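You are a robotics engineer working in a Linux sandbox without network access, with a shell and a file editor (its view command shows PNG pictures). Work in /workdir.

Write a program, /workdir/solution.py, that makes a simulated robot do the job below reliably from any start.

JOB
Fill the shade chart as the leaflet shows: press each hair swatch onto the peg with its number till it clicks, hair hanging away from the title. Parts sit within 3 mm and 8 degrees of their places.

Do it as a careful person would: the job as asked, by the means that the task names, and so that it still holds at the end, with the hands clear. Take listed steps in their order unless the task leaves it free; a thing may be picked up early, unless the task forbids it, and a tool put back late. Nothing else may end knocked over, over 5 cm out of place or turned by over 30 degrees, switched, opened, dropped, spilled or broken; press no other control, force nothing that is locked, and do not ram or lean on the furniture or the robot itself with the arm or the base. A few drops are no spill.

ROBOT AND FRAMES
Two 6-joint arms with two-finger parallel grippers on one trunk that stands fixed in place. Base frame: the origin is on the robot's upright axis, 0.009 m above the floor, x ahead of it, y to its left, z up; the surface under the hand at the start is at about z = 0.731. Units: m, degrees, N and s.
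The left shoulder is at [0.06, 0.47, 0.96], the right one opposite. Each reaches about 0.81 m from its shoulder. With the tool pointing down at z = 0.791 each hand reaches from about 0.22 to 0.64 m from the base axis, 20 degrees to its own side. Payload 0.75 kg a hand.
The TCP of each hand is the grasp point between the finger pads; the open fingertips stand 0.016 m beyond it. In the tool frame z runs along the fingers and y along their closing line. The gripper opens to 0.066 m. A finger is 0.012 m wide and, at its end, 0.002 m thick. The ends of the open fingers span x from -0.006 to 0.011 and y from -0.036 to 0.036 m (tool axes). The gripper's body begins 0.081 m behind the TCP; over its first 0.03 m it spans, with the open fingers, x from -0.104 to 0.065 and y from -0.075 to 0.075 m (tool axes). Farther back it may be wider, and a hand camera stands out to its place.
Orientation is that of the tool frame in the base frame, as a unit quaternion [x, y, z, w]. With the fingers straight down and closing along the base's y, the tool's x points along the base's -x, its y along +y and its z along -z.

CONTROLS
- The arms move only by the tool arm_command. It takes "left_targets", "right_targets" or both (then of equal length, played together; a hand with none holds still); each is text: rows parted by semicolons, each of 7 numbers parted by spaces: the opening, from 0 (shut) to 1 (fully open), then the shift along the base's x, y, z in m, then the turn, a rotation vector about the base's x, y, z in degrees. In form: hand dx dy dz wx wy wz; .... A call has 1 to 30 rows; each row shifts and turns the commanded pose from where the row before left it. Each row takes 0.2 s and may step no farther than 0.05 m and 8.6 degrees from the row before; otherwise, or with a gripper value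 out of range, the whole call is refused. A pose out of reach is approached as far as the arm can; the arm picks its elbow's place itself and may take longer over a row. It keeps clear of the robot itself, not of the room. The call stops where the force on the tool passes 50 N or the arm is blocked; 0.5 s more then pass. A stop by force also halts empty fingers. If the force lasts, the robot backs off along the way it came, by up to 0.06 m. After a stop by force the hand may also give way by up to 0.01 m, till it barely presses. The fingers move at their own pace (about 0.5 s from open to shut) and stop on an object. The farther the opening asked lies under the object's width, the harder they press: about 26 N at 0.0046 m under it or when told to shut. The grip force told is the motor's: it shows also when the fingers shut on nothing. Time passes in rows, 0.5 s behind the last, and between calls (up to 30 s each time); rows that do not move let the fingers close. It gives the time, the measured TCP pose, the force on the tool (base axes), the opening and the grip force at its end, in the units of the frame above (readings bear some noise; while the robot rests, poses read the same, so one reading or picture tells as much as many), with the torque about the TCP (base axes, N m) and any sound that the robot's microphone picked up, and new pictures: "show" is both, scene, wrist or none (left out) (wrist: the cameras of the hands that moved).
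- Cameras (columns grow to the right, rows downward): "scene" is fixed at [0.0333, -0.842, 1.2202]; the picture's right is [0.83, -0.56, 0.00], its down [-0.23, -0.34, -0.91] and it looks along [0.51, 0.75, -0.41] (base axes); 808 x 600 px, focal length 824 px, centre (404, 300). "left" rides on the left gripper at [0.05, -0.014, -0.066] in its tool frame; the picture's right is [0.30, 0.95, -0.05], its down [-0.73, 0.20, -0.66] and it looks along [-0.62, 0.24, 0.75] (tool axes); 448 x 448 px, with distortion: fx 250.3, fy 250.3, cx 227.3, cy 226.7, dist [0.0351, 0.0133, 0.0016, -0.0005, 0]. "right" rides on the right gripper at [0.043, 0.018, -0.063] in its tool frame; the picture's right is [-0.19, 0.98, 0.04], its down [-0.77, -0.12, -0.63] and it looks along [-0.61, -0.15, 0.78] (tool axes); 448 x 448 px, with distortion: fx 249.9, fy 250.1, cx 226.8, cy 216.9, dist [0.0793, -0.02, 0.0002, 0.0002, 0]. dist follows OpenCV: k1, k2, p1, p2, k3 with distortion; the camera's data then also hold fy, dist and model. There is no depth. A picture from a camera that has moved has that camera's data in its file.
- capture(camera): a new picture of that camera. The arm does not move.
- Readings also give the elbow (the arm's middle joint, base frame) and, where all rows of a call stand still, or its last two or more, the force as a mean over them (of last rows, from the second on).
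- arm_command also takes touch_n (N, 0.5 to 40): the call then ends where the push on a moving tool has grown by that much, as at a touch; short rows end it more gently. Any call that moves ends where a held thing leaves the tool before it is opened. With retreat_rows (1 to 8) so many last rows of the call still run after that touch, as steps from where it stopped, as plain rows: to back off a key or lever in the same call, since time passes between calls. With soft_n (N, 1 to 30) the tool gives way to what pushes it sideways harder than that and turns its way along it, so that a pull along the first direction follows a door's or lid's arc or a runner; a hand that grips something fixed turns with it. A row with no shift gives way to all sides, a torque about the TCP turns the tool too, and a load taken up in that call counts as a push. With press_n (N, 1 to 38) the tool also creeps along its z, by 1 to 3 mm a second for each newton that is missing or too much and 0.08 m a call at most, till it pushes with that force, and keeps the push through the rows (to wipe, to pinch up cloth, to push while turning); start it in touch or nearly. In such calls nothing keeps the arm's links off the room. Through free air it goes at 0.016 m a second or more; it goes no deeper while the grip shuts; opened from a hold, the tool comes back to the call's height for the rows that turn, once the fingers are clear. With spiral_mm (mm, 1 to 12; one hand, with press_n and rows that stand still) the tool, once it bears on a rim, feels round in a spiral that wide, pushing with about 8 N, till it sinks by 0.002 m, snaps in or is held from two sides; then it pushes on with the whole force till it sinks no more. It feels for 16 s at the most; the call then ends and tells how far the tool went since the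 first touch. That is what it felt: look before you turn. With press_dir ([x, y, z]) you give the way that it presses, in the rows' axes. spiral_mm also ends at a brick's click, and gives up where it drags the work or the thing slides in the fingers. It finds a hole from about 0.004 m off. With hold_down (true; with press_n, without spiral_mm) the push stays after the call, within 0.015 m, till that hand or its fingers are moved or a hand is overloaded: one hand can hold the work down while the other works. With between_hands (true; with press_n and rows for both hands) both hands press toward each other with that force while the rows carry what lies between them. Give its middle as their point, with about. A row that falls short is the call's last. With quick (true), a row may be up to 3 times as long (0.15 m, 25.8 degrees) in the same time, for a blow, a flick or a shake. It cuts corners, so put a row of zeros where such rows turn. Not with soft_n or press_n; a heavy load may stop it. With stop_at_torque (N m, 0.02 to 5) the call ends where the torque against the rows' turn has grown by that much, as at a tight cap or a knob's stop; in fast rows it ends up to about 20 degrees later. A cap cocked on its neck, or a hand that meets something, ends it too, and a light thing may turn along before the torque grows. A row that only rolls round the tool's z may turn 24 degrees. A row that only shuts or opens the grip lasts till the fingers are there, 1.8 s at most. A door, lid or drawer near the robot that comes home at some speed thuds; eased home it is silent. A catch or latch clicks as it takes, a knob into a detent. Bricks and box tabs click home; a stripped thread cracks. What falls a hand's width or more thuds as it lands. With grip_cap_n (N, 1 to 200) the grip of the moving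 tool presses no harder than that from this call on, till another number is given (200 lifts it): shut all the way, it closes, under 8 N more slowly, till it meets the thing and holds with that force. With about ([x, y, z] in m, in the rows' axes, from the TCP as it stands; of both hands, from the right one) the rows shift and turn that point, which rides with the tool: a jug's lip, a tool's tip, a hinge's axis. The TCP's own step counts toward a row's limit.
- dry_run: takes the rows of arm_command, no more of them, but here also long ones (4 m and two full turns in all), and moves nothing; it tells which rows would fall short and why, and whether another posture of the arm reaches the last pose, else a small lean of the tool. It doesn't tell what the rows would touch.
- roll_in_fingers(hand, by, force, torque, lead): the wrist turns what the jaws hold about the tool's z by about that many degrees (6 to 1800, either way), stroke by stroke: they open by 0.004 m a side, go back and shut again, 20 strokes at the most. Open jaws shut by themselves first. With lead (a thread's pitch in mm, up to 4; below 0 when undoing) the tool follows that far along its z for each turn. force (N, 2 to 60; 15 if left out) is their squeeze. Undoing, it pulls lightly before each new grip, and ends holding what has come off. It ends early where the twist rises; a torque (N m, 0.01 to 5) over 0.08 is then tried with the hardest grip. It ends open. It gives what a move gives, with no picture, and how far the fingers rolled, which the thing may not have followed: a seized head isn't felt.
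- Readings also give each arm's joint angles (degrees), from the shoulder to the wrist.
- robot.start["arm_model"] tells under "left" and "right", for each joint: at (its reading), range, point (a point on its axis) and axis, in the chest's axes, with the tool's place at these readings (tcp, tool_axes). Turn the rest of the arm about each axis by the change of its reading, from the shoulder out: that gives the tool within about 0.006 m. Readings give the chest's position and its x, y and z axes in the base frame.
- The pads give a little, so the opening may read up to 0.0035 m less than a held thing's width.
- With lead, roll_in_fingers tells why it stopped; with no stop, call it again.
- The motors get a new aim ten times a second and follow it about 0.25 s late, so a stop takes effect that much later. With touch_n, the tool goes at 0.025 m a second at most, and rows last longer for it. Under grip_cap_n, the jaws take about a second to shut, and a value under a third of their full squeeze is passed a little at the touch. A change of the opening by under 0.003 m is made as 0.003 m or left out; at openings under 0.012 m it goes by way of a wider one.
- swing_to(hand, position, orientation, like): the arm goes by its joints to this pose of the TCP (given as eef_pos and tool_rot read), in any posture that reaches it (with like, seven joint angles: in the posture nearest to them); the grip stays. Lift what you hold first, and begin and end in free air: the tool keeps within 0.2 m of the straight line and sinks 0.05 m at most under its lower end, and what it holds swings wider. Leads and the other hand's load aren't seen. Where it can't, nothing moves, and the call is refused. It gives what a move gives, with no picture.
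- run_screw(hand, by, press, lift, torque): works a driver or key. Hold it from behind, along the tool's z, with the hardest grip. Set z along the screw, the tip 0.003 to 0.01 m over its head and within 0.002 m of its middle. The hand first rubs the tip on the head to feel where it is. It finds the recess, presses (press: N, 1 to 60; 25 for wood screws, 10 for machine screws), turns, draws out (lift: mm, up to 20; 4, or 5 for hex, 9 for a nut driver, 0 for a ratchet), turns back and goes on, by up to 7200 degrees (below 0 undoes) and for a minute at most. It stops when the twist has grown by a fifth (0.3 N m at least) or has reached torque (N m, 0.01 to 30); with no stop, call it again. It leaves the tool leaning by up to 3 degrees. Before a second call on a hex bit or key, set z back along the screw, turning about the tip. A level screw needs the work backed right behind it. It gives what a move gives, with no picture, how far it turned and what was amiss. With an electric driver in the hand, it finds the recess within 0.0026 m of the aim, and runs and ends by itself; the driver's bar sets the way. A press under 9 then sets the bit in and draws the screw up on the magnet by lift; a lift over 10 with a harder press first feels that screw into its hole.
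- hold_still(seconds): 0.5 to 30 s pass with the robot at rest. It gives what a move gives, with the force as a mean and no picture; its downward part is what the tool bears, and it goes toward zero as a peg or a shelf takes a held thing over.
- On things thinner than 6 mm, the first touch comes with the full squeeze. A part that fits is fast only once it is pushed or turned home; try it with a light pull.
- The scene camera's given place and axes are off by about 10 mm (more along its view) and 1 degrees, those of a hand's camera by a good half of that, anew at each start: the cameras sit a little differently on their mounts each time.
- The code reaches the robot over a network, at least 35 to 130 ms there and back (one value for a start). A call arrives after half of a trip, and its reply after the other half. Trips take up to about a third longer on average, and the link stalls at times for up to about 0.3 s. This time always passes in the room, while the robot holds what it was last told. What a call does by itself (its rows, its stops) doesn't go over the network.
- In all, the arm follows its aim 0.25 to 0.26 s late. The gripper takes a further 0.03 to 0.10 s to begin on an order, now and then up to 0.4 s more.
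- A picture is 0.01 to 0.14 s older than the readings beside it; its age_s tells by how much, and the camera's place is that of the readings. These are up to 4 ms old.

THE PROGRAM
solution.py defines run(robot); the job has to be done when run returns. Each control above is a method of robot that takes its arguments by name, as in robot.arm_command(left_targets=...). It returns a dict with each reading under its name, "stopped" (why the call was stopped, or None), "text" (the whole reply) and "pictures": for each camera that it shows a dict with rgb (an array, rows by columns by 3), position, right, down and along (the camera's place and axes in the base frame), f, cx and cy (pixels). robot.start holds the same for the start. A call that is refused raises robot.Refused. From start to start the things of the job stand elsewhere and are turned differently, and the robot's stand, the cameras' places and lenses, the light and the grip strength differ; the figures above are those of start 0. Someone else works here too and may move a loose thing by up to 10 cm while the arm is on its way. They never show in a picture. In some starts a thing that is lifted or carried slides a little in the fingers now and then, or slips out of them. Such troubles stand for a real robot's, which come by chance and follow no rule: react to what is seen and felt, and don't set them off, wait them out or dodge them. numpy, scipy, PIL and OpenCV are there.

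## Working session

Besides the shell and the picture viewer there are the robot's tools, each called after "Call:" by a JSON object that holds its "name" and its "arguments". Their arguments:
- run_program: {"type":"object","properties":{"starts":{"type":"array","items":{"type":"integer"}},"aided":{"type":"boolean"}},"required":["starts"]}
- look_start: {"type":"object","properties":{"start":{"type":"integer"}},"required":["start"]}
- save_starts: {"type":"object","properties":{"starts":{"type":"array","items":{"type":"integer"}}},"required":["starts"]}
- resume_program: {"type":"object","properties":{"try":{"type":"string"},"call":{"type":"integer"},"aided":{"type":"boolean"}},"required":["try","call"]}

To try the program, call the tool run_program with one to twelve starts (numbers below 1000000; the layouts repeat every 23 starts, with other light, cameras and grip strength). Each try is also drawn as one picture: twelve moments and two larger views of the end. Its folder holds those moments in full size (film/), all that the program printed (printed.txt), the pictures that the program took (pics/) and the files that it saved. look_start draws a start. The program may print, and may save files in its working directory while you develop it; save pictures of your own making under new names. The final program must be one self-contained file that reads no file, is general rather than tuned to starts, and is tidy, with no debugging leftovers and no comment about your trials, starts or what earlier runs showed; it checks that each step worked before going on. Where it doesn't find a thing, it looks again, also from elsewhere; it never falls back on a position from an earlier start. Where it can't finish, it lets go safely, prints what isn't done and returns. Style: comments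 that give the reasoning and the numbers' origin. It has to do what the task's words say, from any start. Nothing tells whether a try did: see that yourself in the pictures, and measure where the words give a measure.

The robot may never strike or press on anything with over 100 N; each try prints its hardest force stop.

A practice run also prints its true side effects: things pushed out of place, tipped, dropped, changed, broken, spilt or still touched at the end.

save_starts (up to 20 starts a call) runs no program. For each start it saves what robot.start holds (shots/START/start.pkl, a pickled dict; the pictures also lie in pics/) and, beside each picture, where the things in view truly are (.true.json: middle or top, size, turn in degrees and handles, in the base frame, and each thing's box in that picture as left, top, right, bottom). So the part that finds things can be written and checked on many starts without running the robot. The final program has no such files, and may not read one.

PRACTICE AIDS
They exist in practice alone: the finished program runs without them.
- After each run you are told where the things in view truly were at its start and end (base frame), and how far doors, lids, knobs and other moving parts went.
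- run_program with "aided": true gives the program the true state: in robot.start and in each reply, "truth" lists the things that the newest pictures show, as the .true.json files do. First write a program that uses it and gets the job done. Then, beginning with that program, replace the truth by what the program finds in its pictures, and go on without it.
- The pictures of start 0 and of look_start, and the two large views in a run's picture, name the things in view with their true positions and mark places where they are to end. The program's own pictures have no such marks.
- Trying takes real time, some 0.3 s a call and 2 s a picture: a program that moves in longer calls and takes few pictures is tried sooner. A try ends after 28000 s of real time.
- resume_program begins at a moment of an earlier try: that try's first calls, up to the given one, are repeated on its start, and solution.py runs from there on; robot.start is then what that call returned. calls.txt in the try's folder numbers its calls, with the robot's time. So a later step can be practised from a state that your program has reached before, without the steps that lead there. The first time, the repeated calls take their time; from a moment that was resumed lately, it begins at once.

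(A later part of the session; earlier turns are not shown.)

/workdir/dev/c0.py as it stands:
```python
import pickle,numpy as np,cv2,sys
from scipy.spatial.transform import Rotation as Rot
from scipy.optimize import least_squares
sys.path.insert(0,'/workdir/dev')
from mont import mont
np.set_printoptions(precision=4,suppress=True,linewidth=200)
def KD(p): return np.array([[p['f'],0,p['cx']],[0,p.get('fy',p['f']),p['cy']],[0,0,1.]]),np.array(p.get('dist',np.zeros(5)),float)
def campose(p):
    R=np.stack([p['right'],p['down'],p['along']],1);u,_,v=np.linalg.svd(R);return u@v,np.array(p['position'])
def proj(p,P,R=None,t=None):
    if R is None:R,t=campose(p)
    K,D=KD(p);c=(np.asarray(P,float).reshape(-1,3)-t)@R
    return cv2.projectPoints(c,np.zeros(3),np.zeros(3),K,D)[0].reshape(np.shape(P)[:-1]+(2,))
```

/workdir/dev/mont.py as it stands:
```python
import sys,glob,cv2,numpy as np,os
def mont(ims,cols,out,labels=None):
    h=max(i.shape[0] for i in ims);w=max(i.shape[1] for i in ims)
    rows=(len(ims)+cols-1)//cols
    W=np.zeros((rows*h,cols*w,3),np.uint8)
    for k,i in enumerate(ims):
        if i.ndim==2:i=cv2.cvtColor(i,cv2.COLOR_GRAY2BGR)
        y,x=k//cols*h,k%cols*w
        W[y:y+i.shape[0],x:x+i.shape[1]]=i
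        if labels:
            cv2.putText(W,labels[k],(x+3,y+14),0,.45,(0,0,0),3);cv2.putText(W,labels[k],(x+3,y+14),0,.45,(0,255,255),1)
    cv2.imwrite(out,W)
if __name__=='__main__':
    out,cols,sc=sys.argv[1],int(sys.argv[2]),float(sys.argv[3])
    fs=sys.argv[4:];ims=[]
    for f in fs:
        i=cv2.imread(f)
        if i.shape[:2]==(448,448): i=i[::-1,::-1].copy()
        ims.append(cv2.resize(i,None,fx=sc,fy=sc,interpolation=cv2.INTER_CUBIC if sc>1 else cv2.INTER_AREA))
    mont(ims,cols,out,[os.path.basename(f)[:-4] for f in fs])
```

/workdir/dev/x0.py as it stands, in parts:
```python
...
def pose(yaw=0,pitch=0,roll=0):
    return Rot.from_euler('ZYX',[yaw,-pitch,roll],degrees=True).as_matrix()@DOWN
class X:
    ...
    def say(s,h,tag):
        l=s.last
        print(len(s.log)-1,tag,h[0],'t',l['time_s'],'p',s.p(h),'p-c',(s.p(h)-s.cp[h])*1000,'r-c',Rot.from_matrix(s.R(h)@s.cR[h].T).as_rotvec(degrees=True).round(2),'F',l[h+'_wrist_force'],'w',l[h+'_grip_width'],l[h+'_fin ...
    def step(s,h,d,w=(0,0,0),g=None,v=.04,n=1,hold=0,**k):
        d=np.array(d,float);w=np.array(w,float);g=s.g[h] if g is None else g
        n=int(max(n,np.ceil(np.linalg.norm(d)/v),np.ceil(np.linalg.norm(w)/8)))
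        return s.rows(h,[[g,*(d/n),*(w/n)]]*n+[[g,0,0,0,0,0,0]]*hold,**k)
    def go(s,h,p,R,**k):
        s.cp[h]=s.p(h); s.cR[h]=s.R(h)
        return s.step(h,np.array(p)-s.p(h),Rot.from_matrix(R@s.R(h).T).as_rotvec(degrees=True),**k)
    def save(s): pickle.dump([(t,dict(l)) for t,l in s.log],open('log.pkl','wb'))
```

View /workdir/v/m.png

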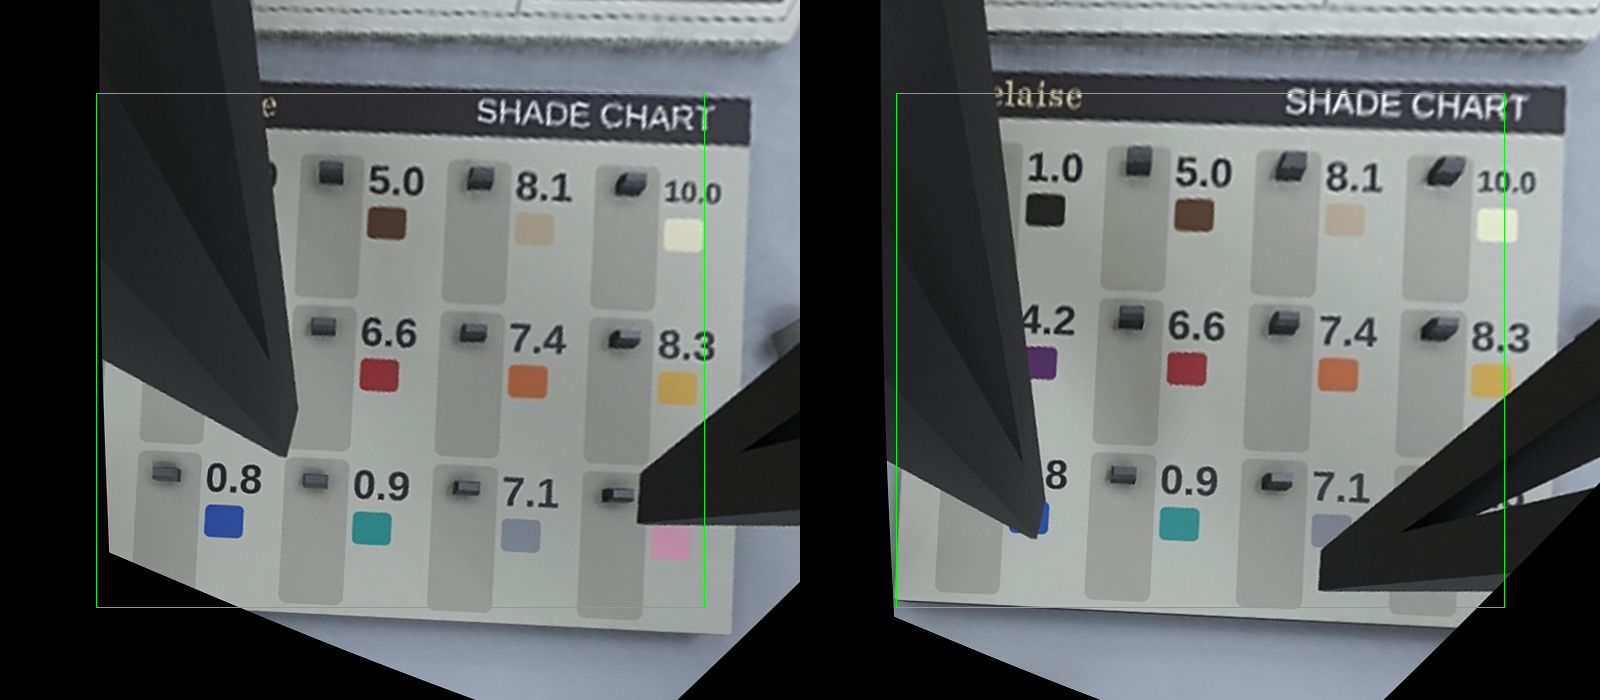

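```bash
cd /workdir && cat > dev/c1.py <<'E'
from c0 import *
CH=np.array([[25,25,25],[90,60,45],[190,165,130],[235,225,185],[85,40,105],[165,35,45],[215,105,45],[230,175,60],[40,75,180],[40,155,145],[140,145,160],[235,145,185]],float)
PAPER=np.array([185,183,172.]);STRIP=np.array([158,155,146.]);BAND=np.array([45,42,48.])
def rect(cx,cy,hx,hy,rc,step,z=0):
    P=[];N=[]
    for n,(a,b) in (((1,0),(hx,hy)),((-1,0),(hx,hy)),((0,1),(hy,hx)),((0,-1),(hy,hx))):
        n=np.array(n,float);t=np.array([-n[1],n[0]])
        k=step[0] if n[0] else step[1]
        for s in np.linspace(-(b-rc),b-rc,k):
            P.append([*(np.array([cx,cy])+n*a+t*s),z]);N.append([*n,0])
    return np.array(P),np.array(N)
names='px py sx sy shx shy cx cy chx chy band hx'.split()
th0=np.array([.077,.075,.062,.124,.036,.016,.062,.095,.008,.010,.110,.135])
def model(th):
    px,py,sx,sy,shx,shy,cx,cy,chx,chy,band,hx=th
    P=[];N=[];A=[];B=[]
    def add(pn,a,b):
        P.append(pn[0]);N.append(pn[1]);A.append(np.tile(a,(len(pn[0]),1)));B.append(np.tile(b,(len(pn[0]),1)))
    for k in range(12):
        r,c=divmod(k,4)
        add(rect(sx-r*px,sy-c*py,shx,shy,.006,(4,10)),STRIP,PAPER)
        add(rect(cx-r*px,cy-c*py,chx,chy,.004,(4,3)),CH[k],PAPER)
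    y=np.linspace(-.155,.155,30)
    add((np.stack([0*y+band,y,0*y],1),np.tile([-1.,0,0],(30,1))),BAND,PAPER)
    add((np.stack([0*y+hx,y,0*y],1),np.tile([1.,0,0],(30,1))),BAND,STRIP)
    add((np.stack([0*y-hx,y,0*y],1),np.tile([-1.,0,0],(30,1))),PAPER,np.array([110,115,135.]))
    x=np.linspace(-.13,.1,20)
    for sg in (1,-1): add((np.stack([x,0*x+.16*sg,0*x],1),np.tile([0.,sg,0],(20,1))),PAPER,np.array([110,115,135.]))
    return [np.concatenate(a) for a in (P,N,A,B)]
def search(p,R,t,P,N,A,B,rng):
    img=p['rgb'].astype(np.float32)
    T=np.cross([0,0,1.],N)
    u=proj(p,P,R,t);tt=proj(p,P+T*1e-4,R,t)-u;nn=proj(p,P+N*1e-4,R,t)-u
    tt/=np.linalg.norm(tt,axis=1)[:,None];n=np.stack([-tt[:,1],tt[:,0]],1);n*=np.sign((n*nn).sum(1))[:,None]
    s=np.arange(-rng-2,rng+2.01,.5)
    prof=0
    for o in (-1,0,1):
        m=(u[:,None]+n[:,None]*s[None,:,None]+tt[:,None]*o).astype(np.float32)
        prof=prof+cv2.remap(img,m[...,0],m[...,1],cv2.INTER_LINEAR)/3
    c=B-A;c/=np.linalg.norm(c,axis=1)[:,None]
    d=((prof[:,5:-3]-prof[:,3:-5])*c[:,None]).sum(2)+((prof[:,6:-2]-prof[:,2:-6])*c[:,None]).sum(2)
    g=.85
    e=np.linalg.norm(np.log((prof[:,:-8]+15)/(g*A[:,None]+15)),axis=2)+np.linalg.norm(np.log((prof[:,8:]+15)/(g*B[:,None]+15)),axis=2)
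    k=np.argmax((d*(e<1.5))[:,1:-1],1)+1;i=np.arange(len(k))
    a,b,c_=d[i,k-1],d[i,k],d[i,k+1]
    off=s[4:-4][k]+.5*np.clip((a-c_)/(2*(a-2*b+c_)-1e-9),-1,1)
    z=((P-t)@R)
    ok=(b>15)&(e[i,k]<1.5)&(b>=a)&(b>=c_)&(u>4).all(1)&(u[:,0]<img.shape[1]-4)&(u[:,1]<img.shape[0]-4)&(z[:,2]>.6*np.linalg.norm(z,axis=1))
    return u+n*off[:,None],n,ok
def upd(R,t,x): return Rot.from_rotvec(x[:3]).as_matrix()@R,t+x[3:6]
def fit(p,R,t,M,rngs=(10,6,4,2,2)):
    for rng in rngs:
        q,n,ok=search(p,R,t,*M,rng)
        r=least_squares(lambda x:((proj(p,M[0][ok],*upd(R,t,x))-q[ok])*n[ok]).sum(1),np.zeros(6),loss='cauchy',f_scale=max(.4,rng/5),x_scale=[1,1,1,.2,.2,.2])
        R,t=upd(R,t,r.x)
    return R,t,ok.sum(),np.median(abs(r.fun))
E
cat > /tmp/a.py <<'E'
import sys;sys.path.insert(0,'/workdir/dev')
from c1 import *
L=pickle.load(open('/workdir/runs/002_start0/log.pkl','rb'))
s=.951;O=np.array([.532,-.084,.744])
th=th0.copy();M=model(th);V=[]
for i in (0,4,38,40,42,44,46,48,50,52):
    p=L[i][1]['pictures']['right'];R0,t0=campose(p);best=None
    Z=Rot.from_euler('z',2.2,degrees=True).as_matrix()
    for dx in (-.008,0,.008):
      for dy in (0,.008,.016,.024):
        for dz in (0,-.008):
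          try:r=fit(p,Z@R0,Z@(t0-O)/s+[dx,dy,dz],M)
          except Exception as e: continue
          if best is None or r[2]>best[2]:best=r
    print(i,best[2:]);V.append([p,best[0],best[1],i])
V=[v for v in V if v[3] in (0,4,38,40,42,44,46,48,52)]
for it in range(4):
    S=[search(p,R,t,*M,4 if it<2 else 2) for p,R,t,_ in V]
    def res(x):
        P=model(th+x[:12])[0]
        return np.concatenate([((proj(v[0],P[ok],*upd(v[1],v[2],x[12+6*j:18+6*j]))-q[ok])*n[ok]).sum(1) for j,(v,(q,n,ok)) in enumerate(zip(V,S))])
    r=least_squares(res,np.zeros(12+6*len(V)),loss='cauchy',f_scale=.6,x_scale='jac',max_nfev=15)
    th+=r.x[:12];M=model(th)
    for j,v in enumerate(V): v[1],v[2]=upd(v[1],v[2],r.x[12+6*j:18+6*j])
    print(dict(zip(names,(th*1000).round(2).tolist())),np.median(abs(r.fun)),len(r.fun))
ims=[]
for p,R,t,i in V:
    R0,t0=campose(p)
    print(i,'dpos',(t*s+O-t0)*1000,'drot',Rot.from_matrix(R@R0.T).as_rotvec(degrees=True),L[i][1]['right_joint angles'])
pickle.dump((th,V),open('/workdir/dev/V0.pkl','wb'))
E
python3 /tmp/a.py
```

```text
0 (np.int64(432), np.float64(0.24364545789343323))
4 (np.int64(345), np.float64(0.3336258244658376))
38 (np.int64(418), np.float64(0.3343300898526356))
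40 (np.int64(410), np.float64(0.3524288406175461))
42 (np.int64(254), np.float64(0.42778663805377604))
44 (np.int64(125), np.float64(0.2834442310795115))
46 (np.int64(218), np.float64(0.3154364817578256))
48 (np.int64(355), np.float64(0.2956168264158539))
50 (np.int64(370), np.float64(0.25998146615609147))
52 (np.int64(105), np.float64(0.1385851100954456))
{'px': 77.52, 'py': 74.57, 'sx': 61.59, 'sy': 123.92, 'shx': 36.7, 'shy': 16.2, 'cx': 64.25, 'cy': 94.97, 'chx': 8.21, 'chy': 9.71, 'band': 110.58, 'hx': 134.91} 0.06866978256903788 2900
{'px': 77.5, 'py': 74.54, 'sx': 61.57, 'sy': 123.94, 'shx': 36.72, 'shy': 16.2, 'cx': 64.25, 'cy': 94.99, 'chx': 8.22, 'chy': 9.73, 'band': 110.55, 'hx': 134.87} 0.05903860037175658 3031
{'px': 77.51, 'py': 74.54, 'sx': 61.57, 'sy': 123.96, 'shx': 36.73, 'shy': 16.2, 'cx': 64.26, 'cy': 95.01, 'chx': 8.22, 'chy': 9.73, 'band': 110.55, 'hx': 134.88} 0.05708684469401137 2994
{'px': 77.51, 'py': 74.54, 'sx': 61.58, 'sy': 123.96, 'shx': 36.73, 'shy': 16.2, 'cx': 64.26, 'cy': 95.0, 'chx': 8.22, 'chy': 9.73, 'band': 110.56, 'hx': 134.88} 0.057314991554986816 3005
0 dpos [ 0.5761  0.8698 -8.0362] drot [ 0.3831 -0.4727  3.0483] [50.2, 6.9, 0.0, 79.2, 0.1, 94.6, 49.9]
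4 dpos [ 0.7457  0.3296 -8.9068] drot [ 0.0665 -0.5658  3.135 ] [39.5, 33.2, 0.0, 72.3, 0.2, 75.2, 39.3]
38 dpos [ 0.5005  1.3529 -9.5692] drot [ 0.6226 -0.7338  2.8558] [42.1, 52.4, 0.0, 41.2, 8.0, 92.8, 52.4]
40 dpos [ -0.0621   1.5185 -10.0087] drot [ 0.7229 -0.6248  2.8951] [46.5, 53.3, 0.0, 47.1, 8.3, 85.0, 55.2]
42 dpos [  0.7402   0.5374 -10.0498] drot [ 0.4834 -0.6983  2.9656] [33.8, 53.9, 0.0, 45.6, 5.8, 89.0, 33.4]
44 dpos [ 2.3981  0.6276 -9.2743] drot [-0.09   -0.6526  3.0911] [32.1, 62.3, 0.0, 36.7, -0.3, 80.7, 31.7]
46 dpos [ 1.1027 -0.1059 -9.3818] drot [ 0.0337 -0.6479  3.2409] [36.7, 42.6, 0.0, 80.0, 0.1, 57.5, 36.9]
48 dpos [-0.1064  3.3983 -8.9687] drot [-0.2115 -1.4768  3.2297] [36.4, 42.5, 0.0, 79.2, 0.3, 58.2, -53.9]
52 dpos [-0.0329 -2.1698 -7.2482] drot [ 0.7607 -0.5157  3.1253] [31.7, 39.4, 0.0, 69.5, -0.2, 71.8, 92.2]
```

```bash
cd /workdir && cat > /tmp/a.py <<'E'
import sys;sys.path.insert(0,'/workdir/dev')
from c1 import *
L=pickle.load(open('/workdir/runs/002_start0/log.pkl','rb'))
ims=[]
items=[(L[i][1],'right') for i in (54,57)]+[(pickle.load(open(f'/workdir/shots/{s}/start.pkl','rb')),h) for s,h in ((0,'left'),(1,'right'),(3,'left'),(3,'right'))]
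for d,h in items:
    p=d['pictures'][h];Rt=Rot.from_quat(d[h+'_tool_rot']).as_matrix();w=d[h+'_grip_width']
    im=cv2.resize((255*(p['rgb'][...,::-1]/255.)**.55).astype(np.uint8),None,fx=2.5,fy=2.5,interpolation=cv2.INTER_CUBIC)
    for sg in (1,-1):
        P=np.array([[-.006,sg*w/2,0],[-.006,sg*w/2,.016],[.006,sg*w/2,.016],[.006,sg*w/2,0]])
        u=(proj(p,P@Rt.T+d[h+'_eef_pos'])+.5)*2.5-.5
        cv2.polylines(im,[u.round().astype(np.int32)],False,(0,255,0))
    ims.append(im[250:680,100:1000][::-1,::-1].copy())
mont(ims,2,'/workdir/v/m.png')
E
python3 /tmp/a.py
```

```text
(no output)
```

View /workdir/v/m.png

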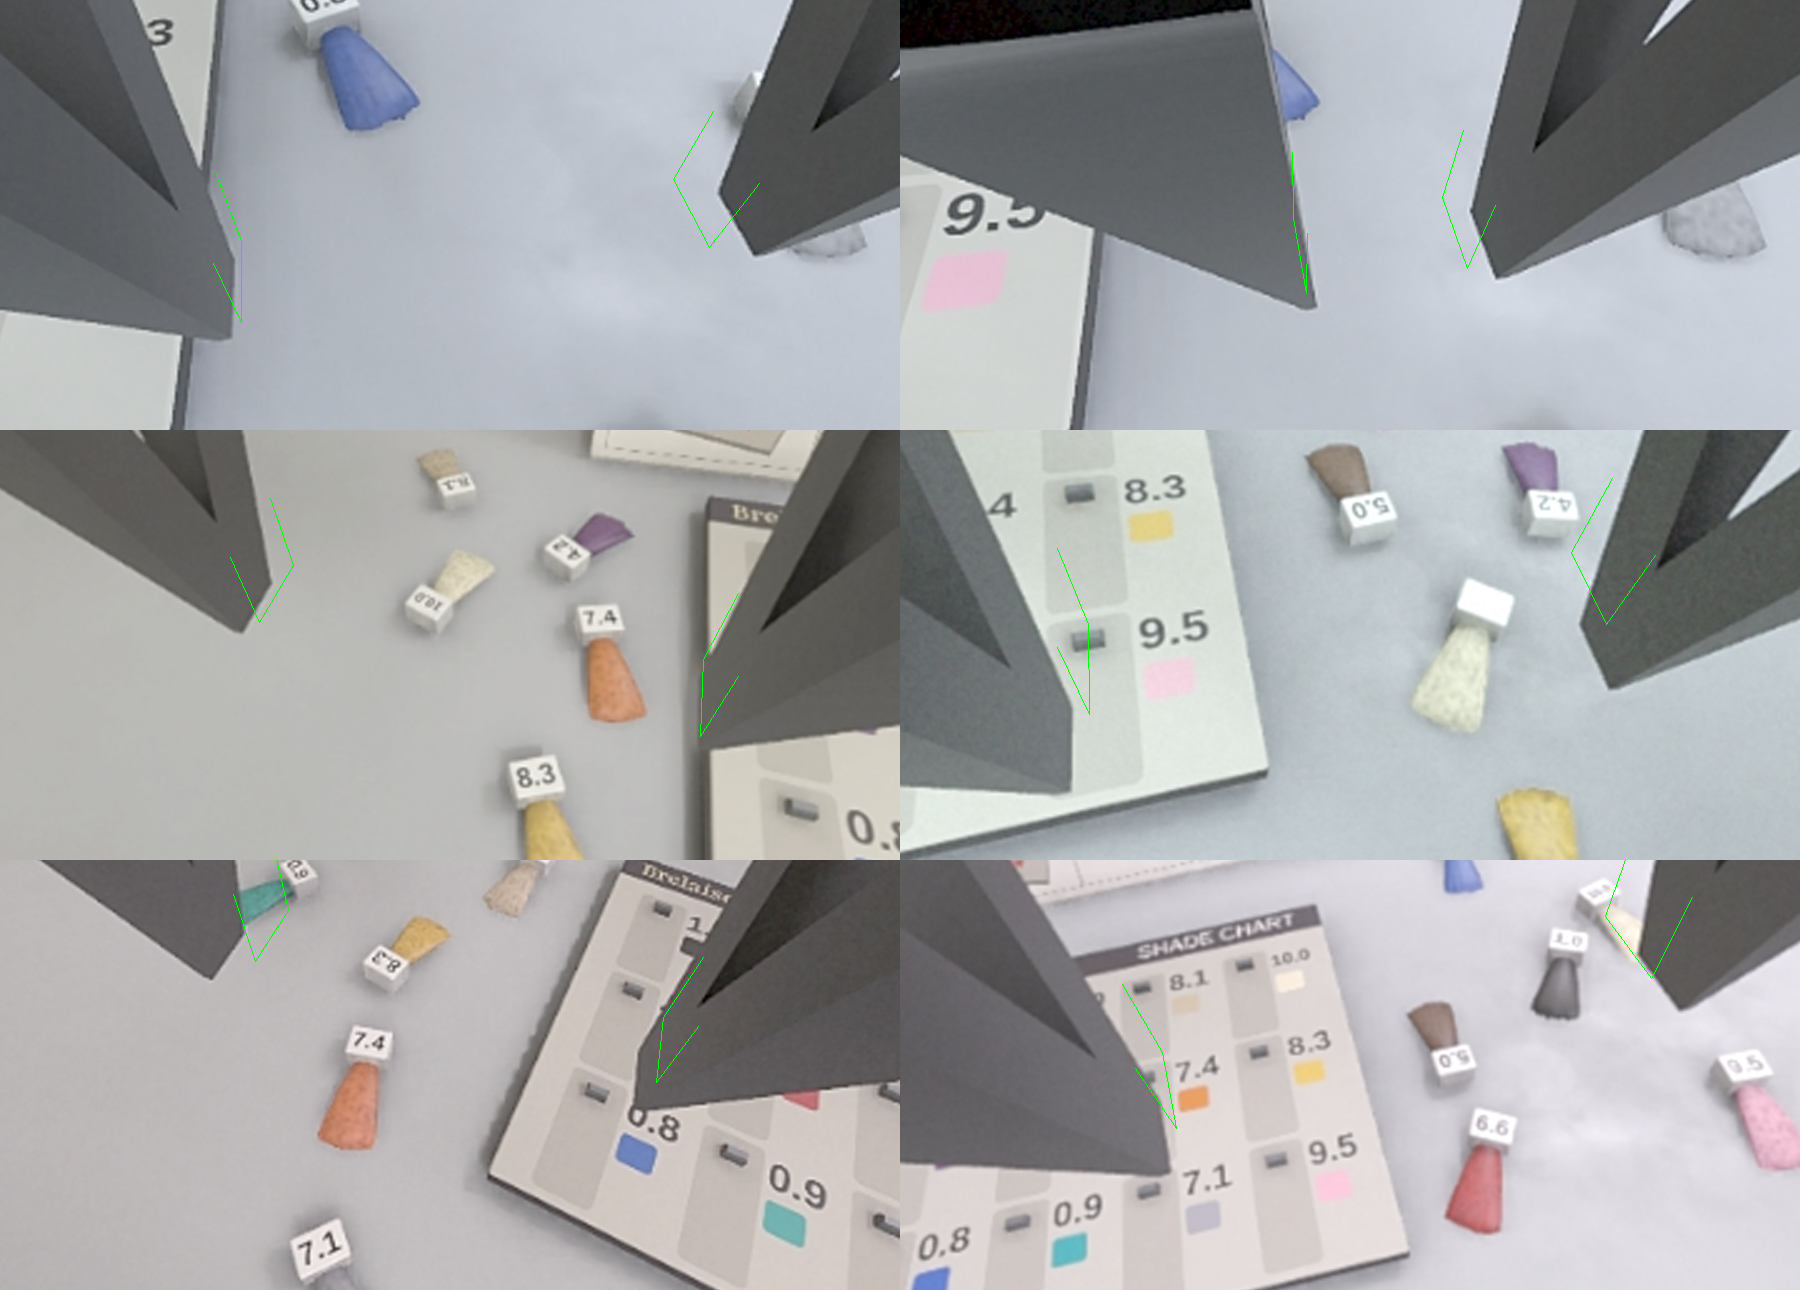

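```bash
cd /workdir && cat > dev/f1.py <<'E'
import sys;sys.path.insert(0,'/workdir/dev')
from c1 import *
L=pickle.load(open('/workdir/runs/002_start0/log.pkl','rb'))
items=[(pickle.load(open(f'/workdir/shots/{s}/start.pkl','rb')),h) for s in range(12) for h in ('left','right')]
# params: half width, y of tip, far slope x, far slope y, near x0, near y0, near slope x, near slope y
th=np.array([.0055,0,.36,0,.0055,.002,.36,.25])
def fm(th,w):
    a,y0,kx,ky,nx0,ny0,nkx,nky=th
    P=[];T=[];N=[]
    for sg in (1,-1):
        for l in np.linspace(.002,.026,12):
            P.append([-a-kx*l,sg*(w/2+y0+ky*l),.016-l]);T.append([-kx,sg*ky,-1]);N.append([-1,-sg,0])
            P.append([nx0+nkx*l,sg*(w/2+ny0+nky*l),.016-l]);T.append([nkx,sg*nky,-1]);N.append([1,0,.3])
        for x in np.linspace(-.004,.004,8):
            P.append([x,sg*(w/2+y0),.016]);T.append([1,0,0]);N.append([0,-sg,1])
    return np.array(P),np.array(T,float),np.array(N,float)
def normals(p,R,t,P,T,N):
    u=proj(p,P,R,t);tt=proj(p,P+T*1e-4,R,t)-u;nn=proj(p,P+N*1e-4,R,t)-u
    tt/=np.linalg.norm(tt,axis=1)[:,None];n=np.stack([-tt[:,1],tt[:,0]],1);n*=np.sign((n*nn).sum(1))[:,None]
    return u,tt,n
def smp(g,m): m=m.astype(np.float32);return cv2.remap(g,m[...,0],m[...,1],cv2.INTER_LINEAR,borderMode=cv2.BORDER_REPLICATE)
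def srch(p,R,t,M,rng):
    g=p['rgb'].astype(np.float32).mean(2);u,tt,n=normals(p,R,t,*M)
    s=np.arange(-rng-1,rng+1.01,.5)
    prof=sum(smp(g,u[:,None]+n[:,None]*s[None,:,None]+tt[:,None]*o) for o in (-1,0,1))/3
    d=prof[:,4:]-prof[:,:-4]+prof[:,3:-1]-prof[:,1:-3]
    k=np.argmax(d[:,1:-1],1)+1;i=np.arange(len(k));a,b,c=d[i,k-1],d[i,k],d[i,k+1]
    off=s[2:-2][k]+.5*np.clip((a-c)/(2*(a-2*b+c)-1e-9),-1,1)
    return u+n*off[:,None],n,(b>20)&(b>=a)&(b>=c)&(u>3).all(1)&(u<444).all(1)
V=[]
for d,h in items:
    p=d['pictures'][h];Rt=Rot.from_quat(d[h+'_tool_rot']).as_matrix();w=d[h+'_grip_width']
    R,t=campose(p);R=Rt.T@R;t=Rt.T@(t-d[h+'_eef_pos']);M=fm(th,w)
    g=np.log(cv2.GaussianBlur(p['rgb'].astype(np.float32).max(2),(0,0),2)+20)
    u,tt,n=normals(p,R,t,*M)
    G=np.stack(np.meshgrid(*[np.arange(-.014,.0141,.0014)]*3),-1).reshape(-1,3)
    U=proj(p,M[0][None]-G[:,None],R,t)
    sc=(smp(g,U+4*n)-smp(g,U-4*n)).mean(1)
    V.append([p,R,t+G[sc.argmax()],R,t,w])
for i in (55,):
    v=list(V[1]);v[0]=L[i][1]['pictures']['right'];v[5]=L[i][1]['right_grip_width'];extra=v
for rng in (10,6,3,2,2):
    S=[srch(v[0],v[1],v[2],fm(th,v[5]),rng) for v in V]
    SE=srch(extra[0],V[1][1],V[1][2],fm(th,extra[5]),rng)
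    def res(x):
        out=[];P=fm(th+x[:8],.066)[0]
        for j,(v,(q,n,ok)) in enumerate(zip(V,S)):
            R,t=upd(v[1],v[2],x[8+6*j:14+6*j])
            r=((proj(v[0],P[ok],R,t)-q[ok])*n[ok]).sum(1);c=rng/6
            out.append(np.sign(r)*np.sqrt(np.log1p((r/c)**2)))
            out.append(Rot.from_matrix(R@v[3].T).as_rotvec(degrees=True)/.4);out.append((t-v[4])/.004)
            if j==1:
                q,n,ok=SE;r=((proj(v[0],fm(th+x[:8],extra[5])[0][ok],R,t)-q[ok])*n[ok]).sum(1);out.append(np.sign(r)*np.sqrt(np.log1p((r/c)**2)))
        t_=th+x[:8];out.append([(t_[0]-t_[4])/.0005,(t_[2]-t_[6])/.05])
        return np.concatenate(out)
    r=least_squares(res,np.zeros(8+6*len(V)),x_scale='jac',max_nfev=8)
    th=th+r.x[:8]
    for j,v in enumerate(V): v[1],v[2]=upd(v[1],v[2],r.x[8+6*j:14+6*j])
    print(th.round(5).tolist(),np.median(abs(r.fun))*rng/6)
for v,s in zip(V,S):
    q,n,ok=s;r=((proj(v[0],fm(th,v[5])[0][ok],v[1],v[2])-q[ok])*n[ok]).sum(1)
    print(((v[2]-v[4])*1000).round(1),(v[2]*1000).round(1),Rot.from_matrix(v[1]@v[3].T).as_rotvec(degrees=True).round(2),ok.sum(),np.median(abs(r)).round(2))
E
python3 dev/f1.py
```

```text
[0.004, -1e-05, 0.33145, 0.08818, 0.00516, 0.00295, 0.27481, 0.22879] 0.2923351149782449
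[0.00457, 0.00018, 0.33307, 0.08579, 0.00526, 0.0025, 0.23095, 0.35309] 0.10331409499089357
[0.00451, 0.00013, 0.34051, 0.08966, 0.00539, 0.00214, 0.21299, 0.40573] 0.07104518934023077
[0.0045, 6e-05, 0.34173, 0.09014, 0.00539, 0.00202, 0.20981, 0.41416] 0.06345713522257612
[0.00449, 6e-05, 0.34155, 0.09007, 0.00539, 0.00204, 0.21027, 0.41303] 0.06291827182568331
[-3.1 -0.1  1.2] [ 46.7 -13.9 -64.2] [-0.04  0.04  0.91] 63 0.11
[-5.9  0.1  6.8] [ 36.4  18.7 -56.7] [ 0.03  0.34 -0.34] 62 0.15
[-5.4  1.   2.5] [ 46.6  -9.  -65.2] [-0.05  0.24 -0.78] 62 0.11
[-11.8  -0.7  -5. ] [ 33.7  17.5 -72.2] [0.15 0.01 0.03] 21 0.19
[-2.8 -1.7 -6.5] [ 50.1 -16.5 -69.8] [ 0.18  0.6  -0.06] 63 0.15
[-1.8 -2.   0.1] [ 43.8   6.8 -65.7] [-0.18  0.39  0.92] 63 0.1
[-6.4 -2.9  1.3] [ 49.1 -13.3 -63.8] [ 0.31 -0.09  0.23] 63 0.04
[-6.5 -1.1  2.3] [ 42.3  16.4 -61.2] [ 0.07 -0.39 -0.28] 61 0.06
[-3.3  3.4 -1.9] [ 47.1 -12.6 -66. ] [-0.02 -0.1  -0.03] 63 0.13
[-6.1 -6.1 -1.3] [ 40.1   8.1 -64.3] [-0.   -0.27  0.38] 60 0.13
[-8.3  0.3 -5.5] [ 45.8 -12.8 -71. ] [-0.19 -0.07 -0.03] 62 0.11
[-4.4 -4.1  5.4] [ 43.1   9.7 -56.2] [ 0.23 -0.54  0.42] 62 0.12
[-1.2  2.4 -5.3] [ 49.4 -12.8 -71.9] [ 0.02 -0.15 -0.24] 62 0.05
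[-4.3 -5.3  5.6] [ 44.7   1.  -60.5] [ 0.3   0.01 -0.56] 56 0.07
[-12.1   0.6  12.1] [ 38.1  -5.3 -51.7] [-0.11 -0.59  0.17] 54 0.09
[-1.5 -1.3  0.2] [ 45.4  15.7 -63.6] [-0.17 -0.11 -0.06] 63 0.04
[-7.5 -0.1  7.8] [ 48.9 -11.  -59.6] [ 0.2  -0.32 -0.31] 64 0.11
[-2.8  2.4  2.3] [ 47.1  13.6 -60.3] [-0.5  -0.01 -0.11] 61 0.13
[-3.7 -1.3 -3. ] [ 46.5 -11.1 -69. ] [-0.38 -0.69 -0.12] 62 0.1
[0.1 1.7 0.4] [ 47.9  15.2 -67. ] [ 0.07 -0.02 -0.73] 63 0.11
[-6.5 -5.3  0.6] [ 39.9 -18.2 -61.7] [ 0.32 -0.37  0.28] 63 0.04
[-2.5 -1.9  2.7] [ 49.3  13.3 -58.9] [-0.15  0.09  0.39] 63 0.07
[-2.7 -1.5  0.3] [ 40.6 -15.1 -62.1] [-0.11 -0.28 -0.24] 64 0.1
[-4.4 -2.9 -0.7] [ 43.7  14.2 -66. ] [-0.19  0.36  0.33] 64 0.1
```

```bash
cd /workdir && cat > dev/e2.py <<'E'
def run(robot):
    x=X(robot); h='right'
    # start 0 only: true tip = read + offset
    TIP=np.array([.0059+.0005-.001,-.002,.016-.0068+.008])
    def tip(p,yaw=0,pitch=0,roll=0,it=2,**k):
        R=pose(yaw-3.1,pitch,roll)
        for i in range(it-1): x.go(h,np.array(p)-R@TIP,R,tag='go',g=k.get('g'))
        return x.go(h,np.array(p)-R@TIP,R,**k)
    def clip(cx,cy,yaw):
        a=np.radians(yaw+90);return np.array([cx+.022*np.cos(a),cy+.022*np.sin(a),.731]),yaw+90
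    Z=np.array([0,0,1.])
    try:
        c,a=clip(.355,-.357,-75)
        tip(c+.1*Z,a,it=1,tag='go')
        for dy,pi,z in ((0,0,.05),(0,-20,.03),(45,0,.03),(90,0,.04),(90,25,.03),(140,0,.03),(60,0,.04),(-60,0,.03),(-120,10,.03),(-170,0,.03),(-80,0,.06)):
            tip(c+z*Z,a+dy,pi,tag='red',show='wrist')
        c,a=clip(.465,-.429,-101)
        tip(c+.05*Z,a,tag='grey',show='wrist')
        tip(c+.025*Z,a,g=.7,tag='grey',show='wrist')
        tip(c+.006*Z,a,tag='down',show='both')
        x.step(h,(0,0,0),g=0,n=3,tag='shut',show='both')
        tip(c+.08*Z,a,tag='lift',show='both')
        tip((.40,-.10,.9),0,it=1,tag='go')
        tip((.38,.02,.93),60,75,it=1,tag='go')
        x.go('left',(.40,.10,.97),pose(-90,30),tag='go')
        x.go('left',(.40,.08,.95),pose(-100,45),tag='under',show='both')
        x.go('left',(.38,.2,.97),pose(0,0),tag='go')
        tip((.42,-.12,.88),0,0,it=1,tag='go')
        peg=np.array([.532-.069*.951,-.084-.0251*.951,.745])
        tip(peg+.04*Z,0,tag='hover',show='both')
        tip(peg+.02*Z,0,it=3,tag='hover',show='both')
        x.step(h,(0,0,-.02),n=8,touch_n=6,tag='touch',show='both')
        x.step(h,(0,0,0),n=10,press_n=25,spiral_mm=4,tag='spiral',show='both')
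        x.step(h,(0,0,0),n=10,press_n=35,tag='press',show='both')
        x.step(h,(0,0,0),g=.6,n=3,tag='open',show='both')
        x.step(h,(0,0,.05),n=3,tag='up',show='both')
        peg=np.array([.532-.069*.951,-.084-.0997*.951,.745])
        tip(peg+.03*Z,0,tag='hover',show='wrist')
        tip(peg+.002*Z,0,tag='peg',show='wrist')
        x.step(h,(0,0,0),g=0,n=3,tag='shut',show='both')
        x.step(h,(-.03,0,0),n=6,tag='drag',show='both')
        x.step(h,(0,0,0),g=.6,n=3,tag='open')
        x.step(h,(0,0,.08),n=3,tag='up',show='both')
    finally: x.save()
E
sed -i "s/('left_','right_','chest','time_s')/('left_','right_','chest','time_s','left joints','right joints')/" dev/x0.py
cat dev/x0.py dev/e2.py > solution.py
```

```text
(no output)
```

Call:
{"name": "run_program", "arguments": {"starts": [0], "aided": true}}

```text
start 0: the program ran to its end; ended at 91 s after 56 calls; force stops 1, the hardest at 75 N; side effects: none; picture: runs/003_start0/film.png
truly, at the start (base frame, m): hair swatch middle [0.73, -0.325, 0.739], turned -100.0 degrees; hair swatch middle [0.631, -0.328, 0.739], turned -94.0 degrees; hair swatch middle [0.654, 0.241, 0.739], turned 123.0 degrees; hair swatch middle [0.557, 0.213, 0.739], turned 71.0 degrees; hair swatch middle [0.611, 0.136, 0.739], turned 58.0 degrees; hair swatch middle [0.355, -0.357, 0.739], turned -75.0 degrees; hair swatch middle [0.526, 0.117, 0.739], turned -72.0 degrees; hair swatch middle [0.431, 0.134, 0.739], turned -65.0 degrees; hair swatch middle [0.53, -0.284, 0.739], turned -68.0 degrees; hair swatch middle [0.31, -0.207, 0.739], turned -114.0 degrees; hair swatch middle [0.465, -0.429, 0.739], turned -101.0 degrees; hair swatch middle [0.344, 0.141, 0.739], turned 117.0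 degrees; shade chart middle [0.532, -0.084, 0.742], turned -90.0 degrees
truly, at the end (base frame, m): hair swatch middle [0.73, -0.325, 0.739], turned -100.0 degrees; hair swatch middle [0.631, -0.328, 0.739], turned -94.0 degrees; hair swatch middle [0.557, 0.213, 0.739], turned 71.0 degrees; hair swatch middle [0.611, 0.136, 0.739], turned 58.0 degrees; hair swatch middle [0.277, -0.297, 0.739], turned -69.0 degrees; hair swatch middle [0.526, 0.117, 0.739], turned -72.0 degrees; hair swatch middle [0.431, 0.134, 0.739], turned -65.0 degrees; hair swatch middle [0.53, -0.284, 0.739], turned -68.0 degrees; hair swatch middle [0.31, -0.207, 0.739], turned -114.0 degrees; hair swatch middle [0.431, -0.111, 0.754], turned -90.0 degrees; hair swatch middle [0.344, 0.141, 0.739], turned 117.0 degrees; shade chart middle [0.52, -0.088, 0.742], turned -91.0 degrees; chart leaflet middle [0.79, -0.057, 0.859], turned -89.0 degrees
e commanded pose is now the measured one ['the right tool went since the first touch: [-0.0009, -0.0029, -0.0068]', 'heard: snap', 'stopped in row 10 (right hand): it sank and bears again, or is held from two sides; the commanded pose is now the measured one']
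46 press r t 80.0 p [ 0.4711 -0.1091  0.7678] p-c [-0.7813 -2.9349  5.6   ] r-c [-0.58 -0.21  0.81] F [-16.4, -14.8, 37.6] w 0.0222 26.1 None []
47 open r t 80.8 p [ 0.4712 -0.1068  0.763 ] p-c [-0.6813 -0.6349  0.8   ] r-c [-0.24 -0.57  0.81] F [-4.1, -3.6, 0.4] w 0.0371 0.0 stopped in row 1 (right hand): the force on the tool passed its limit at 75 N (the readings are from after the stop); the commanded pose is now the measured one ['stops so far: 1, the hardest at 75 N', 'stopped in row 1 (right hand): the force on the tool passed its limit at 75 N (the readings are from after the stop); the commanded pose is now the measured one']
48 up r t 82.0 p [ 0.4686 -0.1092  0.7994] p-c [ -3.2813  -3.0349 -12.8   ] r-c [-1.02  0.6   0.92] F [0.9, 1.4, -5.6] w 0.0402 0.0 None ['stops so far: 1, the hardest at 75 N']
49 go r t 82.9 p [ 0.4767 -0.1785  0.7996] p-c [ 4.8187 -1.3903  7.4   ] r-c [ 0.34 -0.12 -0.45] F [11.6, 8.0, -4.7] w 0.0402 0.0 None ['stops so far: 1, the hardest at 75 N']
50 hover r t 83.7 p [ 0.4705 -0.1763  0.7945] p-c [-1.3813  0.8097  2.3   ] r-c [ 0.33 -0.35  0.01] F [9.7, 7.0, -3.1] w 0.0402 0.1 None ['stops so far: 1, the hardest at 75 N']
51 go r t 84.4 p [ 0.4729 -0.1748  0.7764] p-c [ 1.0187  2.3097 12.2   ] r-c [ 0.67 -0.82  0.46] F [-1.6, -0.6, 3.4] w 0.0402 0.1 None ['stops so far: 1, the hardest at 75 N']
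52 peg r t 85.2 p [ 0.4702 -0.1763  0.7627] p-c [-1.6813  0.8097 -1.5   ] r-c [0.   0.11 0.12] F [-5.5, -2.6, 6.0] w 0.0402 0.6 None ['stops so far: 1, the hardest at 75 N']
53 shut r t 86.5 p [ 0.4716 -0.1792  0.7625] p-c [-0.2813 -2.0903 -1.7   ] r-c [-0.23  0.12 -0.11] F [-12.0, -8.3, 6.0] w 0.0113 25.5 None ['stops so far: 1, the hardest at 75 N']
54 drag r t 88.3 p [ 0.4551 -0.183   0.7628] p-c [13.2187 -5.8903 -1.4   ] r-c [ 0.08 -1.15 -1.26] F [14.9, 7.7, 1.5] w 0.0113 25.8 None ['stops so far: 1, the hardest at 75 N']
55 open r t 90.1 p [ 0.4547 -0.182   0.7629] p-c [12.8187 -4.8903 -1.3   ] r-c [ 0.08 -1.26 -1.14] F [-0.9, -2.0, 0.1] w 0.0394 0.1 None ['stops so far: 1, the hardest at 75 N']
56 up r t 91.2 p [ 0.4395 -0.178   0.8267] p-c [ -2.3813  -0.8903 -17.5   ] r-c [-1.12  1.06  0.01] F [0.9, 0.1, -5.1] w 0.0394 0.0 None ['stops so far: 1, the hardest at 75 N']
```

```bash
cd /workdir; cut -c1-260 runs/003_start0/printed.txt | sed -n 24,45p; cat > dev/show.py <<'E'
import sys;sys.path.insert(0,'/workdir/dev')
from c0 import *
L=pickle.load(open(sys.argv[1]+'/log.pkl','rb'));cols=int(sys.argv[2]);sc=float(sys.argv[3]);ims=[];lab=[]
for a in sys.argv[4:]:
    i=int(a[:-1]);c={'l':'left','r':'right','s':'scene'}[a[-1]];im=L[i][1]['pictures'][c]['rgb'][...,::-1]
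    if c=='scene':
        p=L[i][1]['pictures'][c];h=min(('left','right'),key=lambda h:L[i][1][h+'_eef_pos'][2]);u=proj(p,np.array(L[i][1][h+'_eef_pos']))
        im=cv2.resize(cv2.getRectSubPix(im.copy(),(150,150),tuple(u)),(448,448),interpolation=cv2.INTER_CUBIC)
    else: im=im[::-1,::-1]
    ims.append(cv2.resize(im.copy(),None,fx=sc,fy=sc,interpolation=cv2.INTER_CUBIC));lab.append(a+' '+L[i][0])
mont(ims,cols,'/workdir/v/m.png',lab)
E
python3 dev/show.py runs/003_start0 4 1 3r 9r 15r 25r 27r 29r 30r 30s 32r 36l 43r 44r 45r 45s 48r 53r
```

```text
24 go r t 35.5 p [ 0.4899 -0.4294  0.8006] p-c [-2.4203  3.1736  2.4   ] r-c [ 1.52  0.16 -0.15] F [-7.9, -0.8, 2.2] w 0.0659 0.1 None []
25 grey r t 36.3 p [ 0.4928 -0.4332  0.7984] p-c [ 0.4797 -0.6264  0.2   ] r-c [ 0.36  0.07 -0.15] F [-9.1, -0.6, 1.7] w 0.0659 0.1 None []
26 go r t 37.1 p [ 0.4955 -0.4339  0.7753] p-c [ 3.1797 -1.3264  2.1   ] r-c [ 0.07 -0.36  0.43] F [-0.9, -0.3, 3.7] w 0.046 0.0 None []
27 grey r t 37.9 p [ 0.4949 -0.4334  0.7744] p-c [ 2.5797 -0.8264  1.2   ] r-c [-0.03 -0.23 -0.26] F [1.1, 0.2, 2.7] w 0.046 0.0 None []
28 go r t 38.6 p [ 0.4912 -0.4318  0.7551] p-c [-1.1203  0.7736  0.9   ] r-c [-0.07  0.36 -0.04] F [1.3, 0.4, 3.0] w 0.046 0.0 None []
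29 down r t 39.4 p [ 0.4911 -0.4318  0.7533] p-c [-1.2203  0.7736 -0.9   ] r-c [-0.1   0.13  0.32] F [1.3, -0.9, 4.1] w 0.046 0.0 None []
30 shut r t 40.7 p [ 0.4913 -0.4315  0.7528] p-c [-1.0203  1.0736 -1.4   ] r-c [0.   0.   0.32] F [4.1, 0.2, 4.9] w 0.0222 25.8 None []
31 go r t 41.7 p [ 0.4851 -0.4323  0.8141] p-c [ -7.2203   0.2736 -14.1   ] r-c [-0.17  1.41 -0.15] F [0.2, 0.5, -5.8] w 0.0222 26.2 None []
32 lift r t 42.5 p [ 0.4937 -0.4323  0.8276] p-c [ 1.3797  0.2736 -0.6   ] r-c [-0.06  0.47 -0.04] F [2.9, 1.1, -6.1] w 0.0222 26.7 None []
33 go r t 44.8 p [ 0.4085 -0.1004  0.9275] p-c [ 2.9997 -2.105  10.3   ] r-c [ 0.18 -1.95  0.24] F [-8.2, -8.5, -1.5] w 0.0222 25.5 None []
34 go r t 48.2 p [0.3778 0.0008 0.9421] p-c [ 7.7851 -7.5452  2.4323] r-c [-3.54  6.05 -4.63] F [1.2, 1.2, 3.9] w 0.0222 26.1 None ['right hand out of reach, approached as far as the arm can: row 12 (row 12: joint 6 at its end (1 is at the shoulder); short by 
35 go l t 51.1 p [0.3982 0.1016 0.9707] p-c [-1.8  1.6  0.7] r-c [ 0.08  1.33 -0.36] F [-7.4, 5.6, -1.1] w 0.0659 0.1 None []
36 under l t 52.3 p [0.4017 0.0778 0.9538] p-c [ 1.7 -2.2  3.8] r-c [-0.46 -0.48 -0.15] F [1.9, -0.6, 4.3] w 0.0659 0.1 None []
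37 go l t 55.6 p [0.3766 0.2005 0.968 ] p-c [-3.4  0.5 -2. ] r-c [ 0.46  0.11 -0.11] F [-7.8, 6.6, -2.3] w 0.0659 0.0 None []
38 go r t 58.7 p [ 0.4207 -0.1184  0.8936] p-c [-4.8003 -0.105  -3.6   ] r-c [-0.47 -0.56  0.46] F [-7.8, -6.6, -1.1] w 0.0222 25.9 None []
39 go r t 59.9 p [ 0.4709 -0.1084  0.802 ] p-c [-0.9813 -2.2349 -0.2   ] r-c [-0.22  0.46 -0.34] F [-9.2, -7.0, 1.9] w 0.0222 26.1 None []
40 hover r t 60.7 p [ 0.4736 -0.1059  0.8022] p-c [1.7187 0.2651 0.    ] r-c [ 0.12  0.23 -0.45] F [-9.5, -8.8, 2.6] w 0.0222 26.4 None []
41 go r t 61.5 p [ 0.4743 -0.1043  0.7865] p-c [2.4187 1.8651 4.3   ] r-c [ 0.56 -0.47 -0.11] F [1.2, 0.5, 2.5] w 0.0222 25.8 None []
42 go r t 62.2 p [ 0.4725 -0.1052  0.7819] p-c [ 0.6187  0.9651 -0.3   ] r-c [ 0.22 -0.35  0.24] F [0.9, 0.6, 1.9] w 0.0222 25.8 None []
43 hover r t 63.0 p [ 0.4712 -0.1066  0.7807] p-c [-0.6813 -0.4349 -1.5   ] r-c [-0.23  0.12  0.24] F [2.1, 1.7, 1.4] w 0.0222 26.6 None []
44 touch r t 64.5 p [ 0.4699 -0.108   0.7753] p-c [-1.9813 -1.8349 13.1   ] r-c [-0.67  0.59  0.24] F [-4.5, -3.5, 0.1] w 0.0222 26.0 stopped in row 5 (right hand): the force on the tool changed by as much as was asked; the commanded pose now lies on the row's
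45 spiral r t 77.4 p [ 0.4693 -0.1106  0.7683] p-c [-2.5813 -4.4349  6.1   ] r-c [-0.79  0.37  0.69] F [1.1, 1.1, 3.7] w 0.0222 26.0 stopped in row 10 (right hand): it sank and bears again, or is held from two sides; the commanded pose is now the measured one 
```

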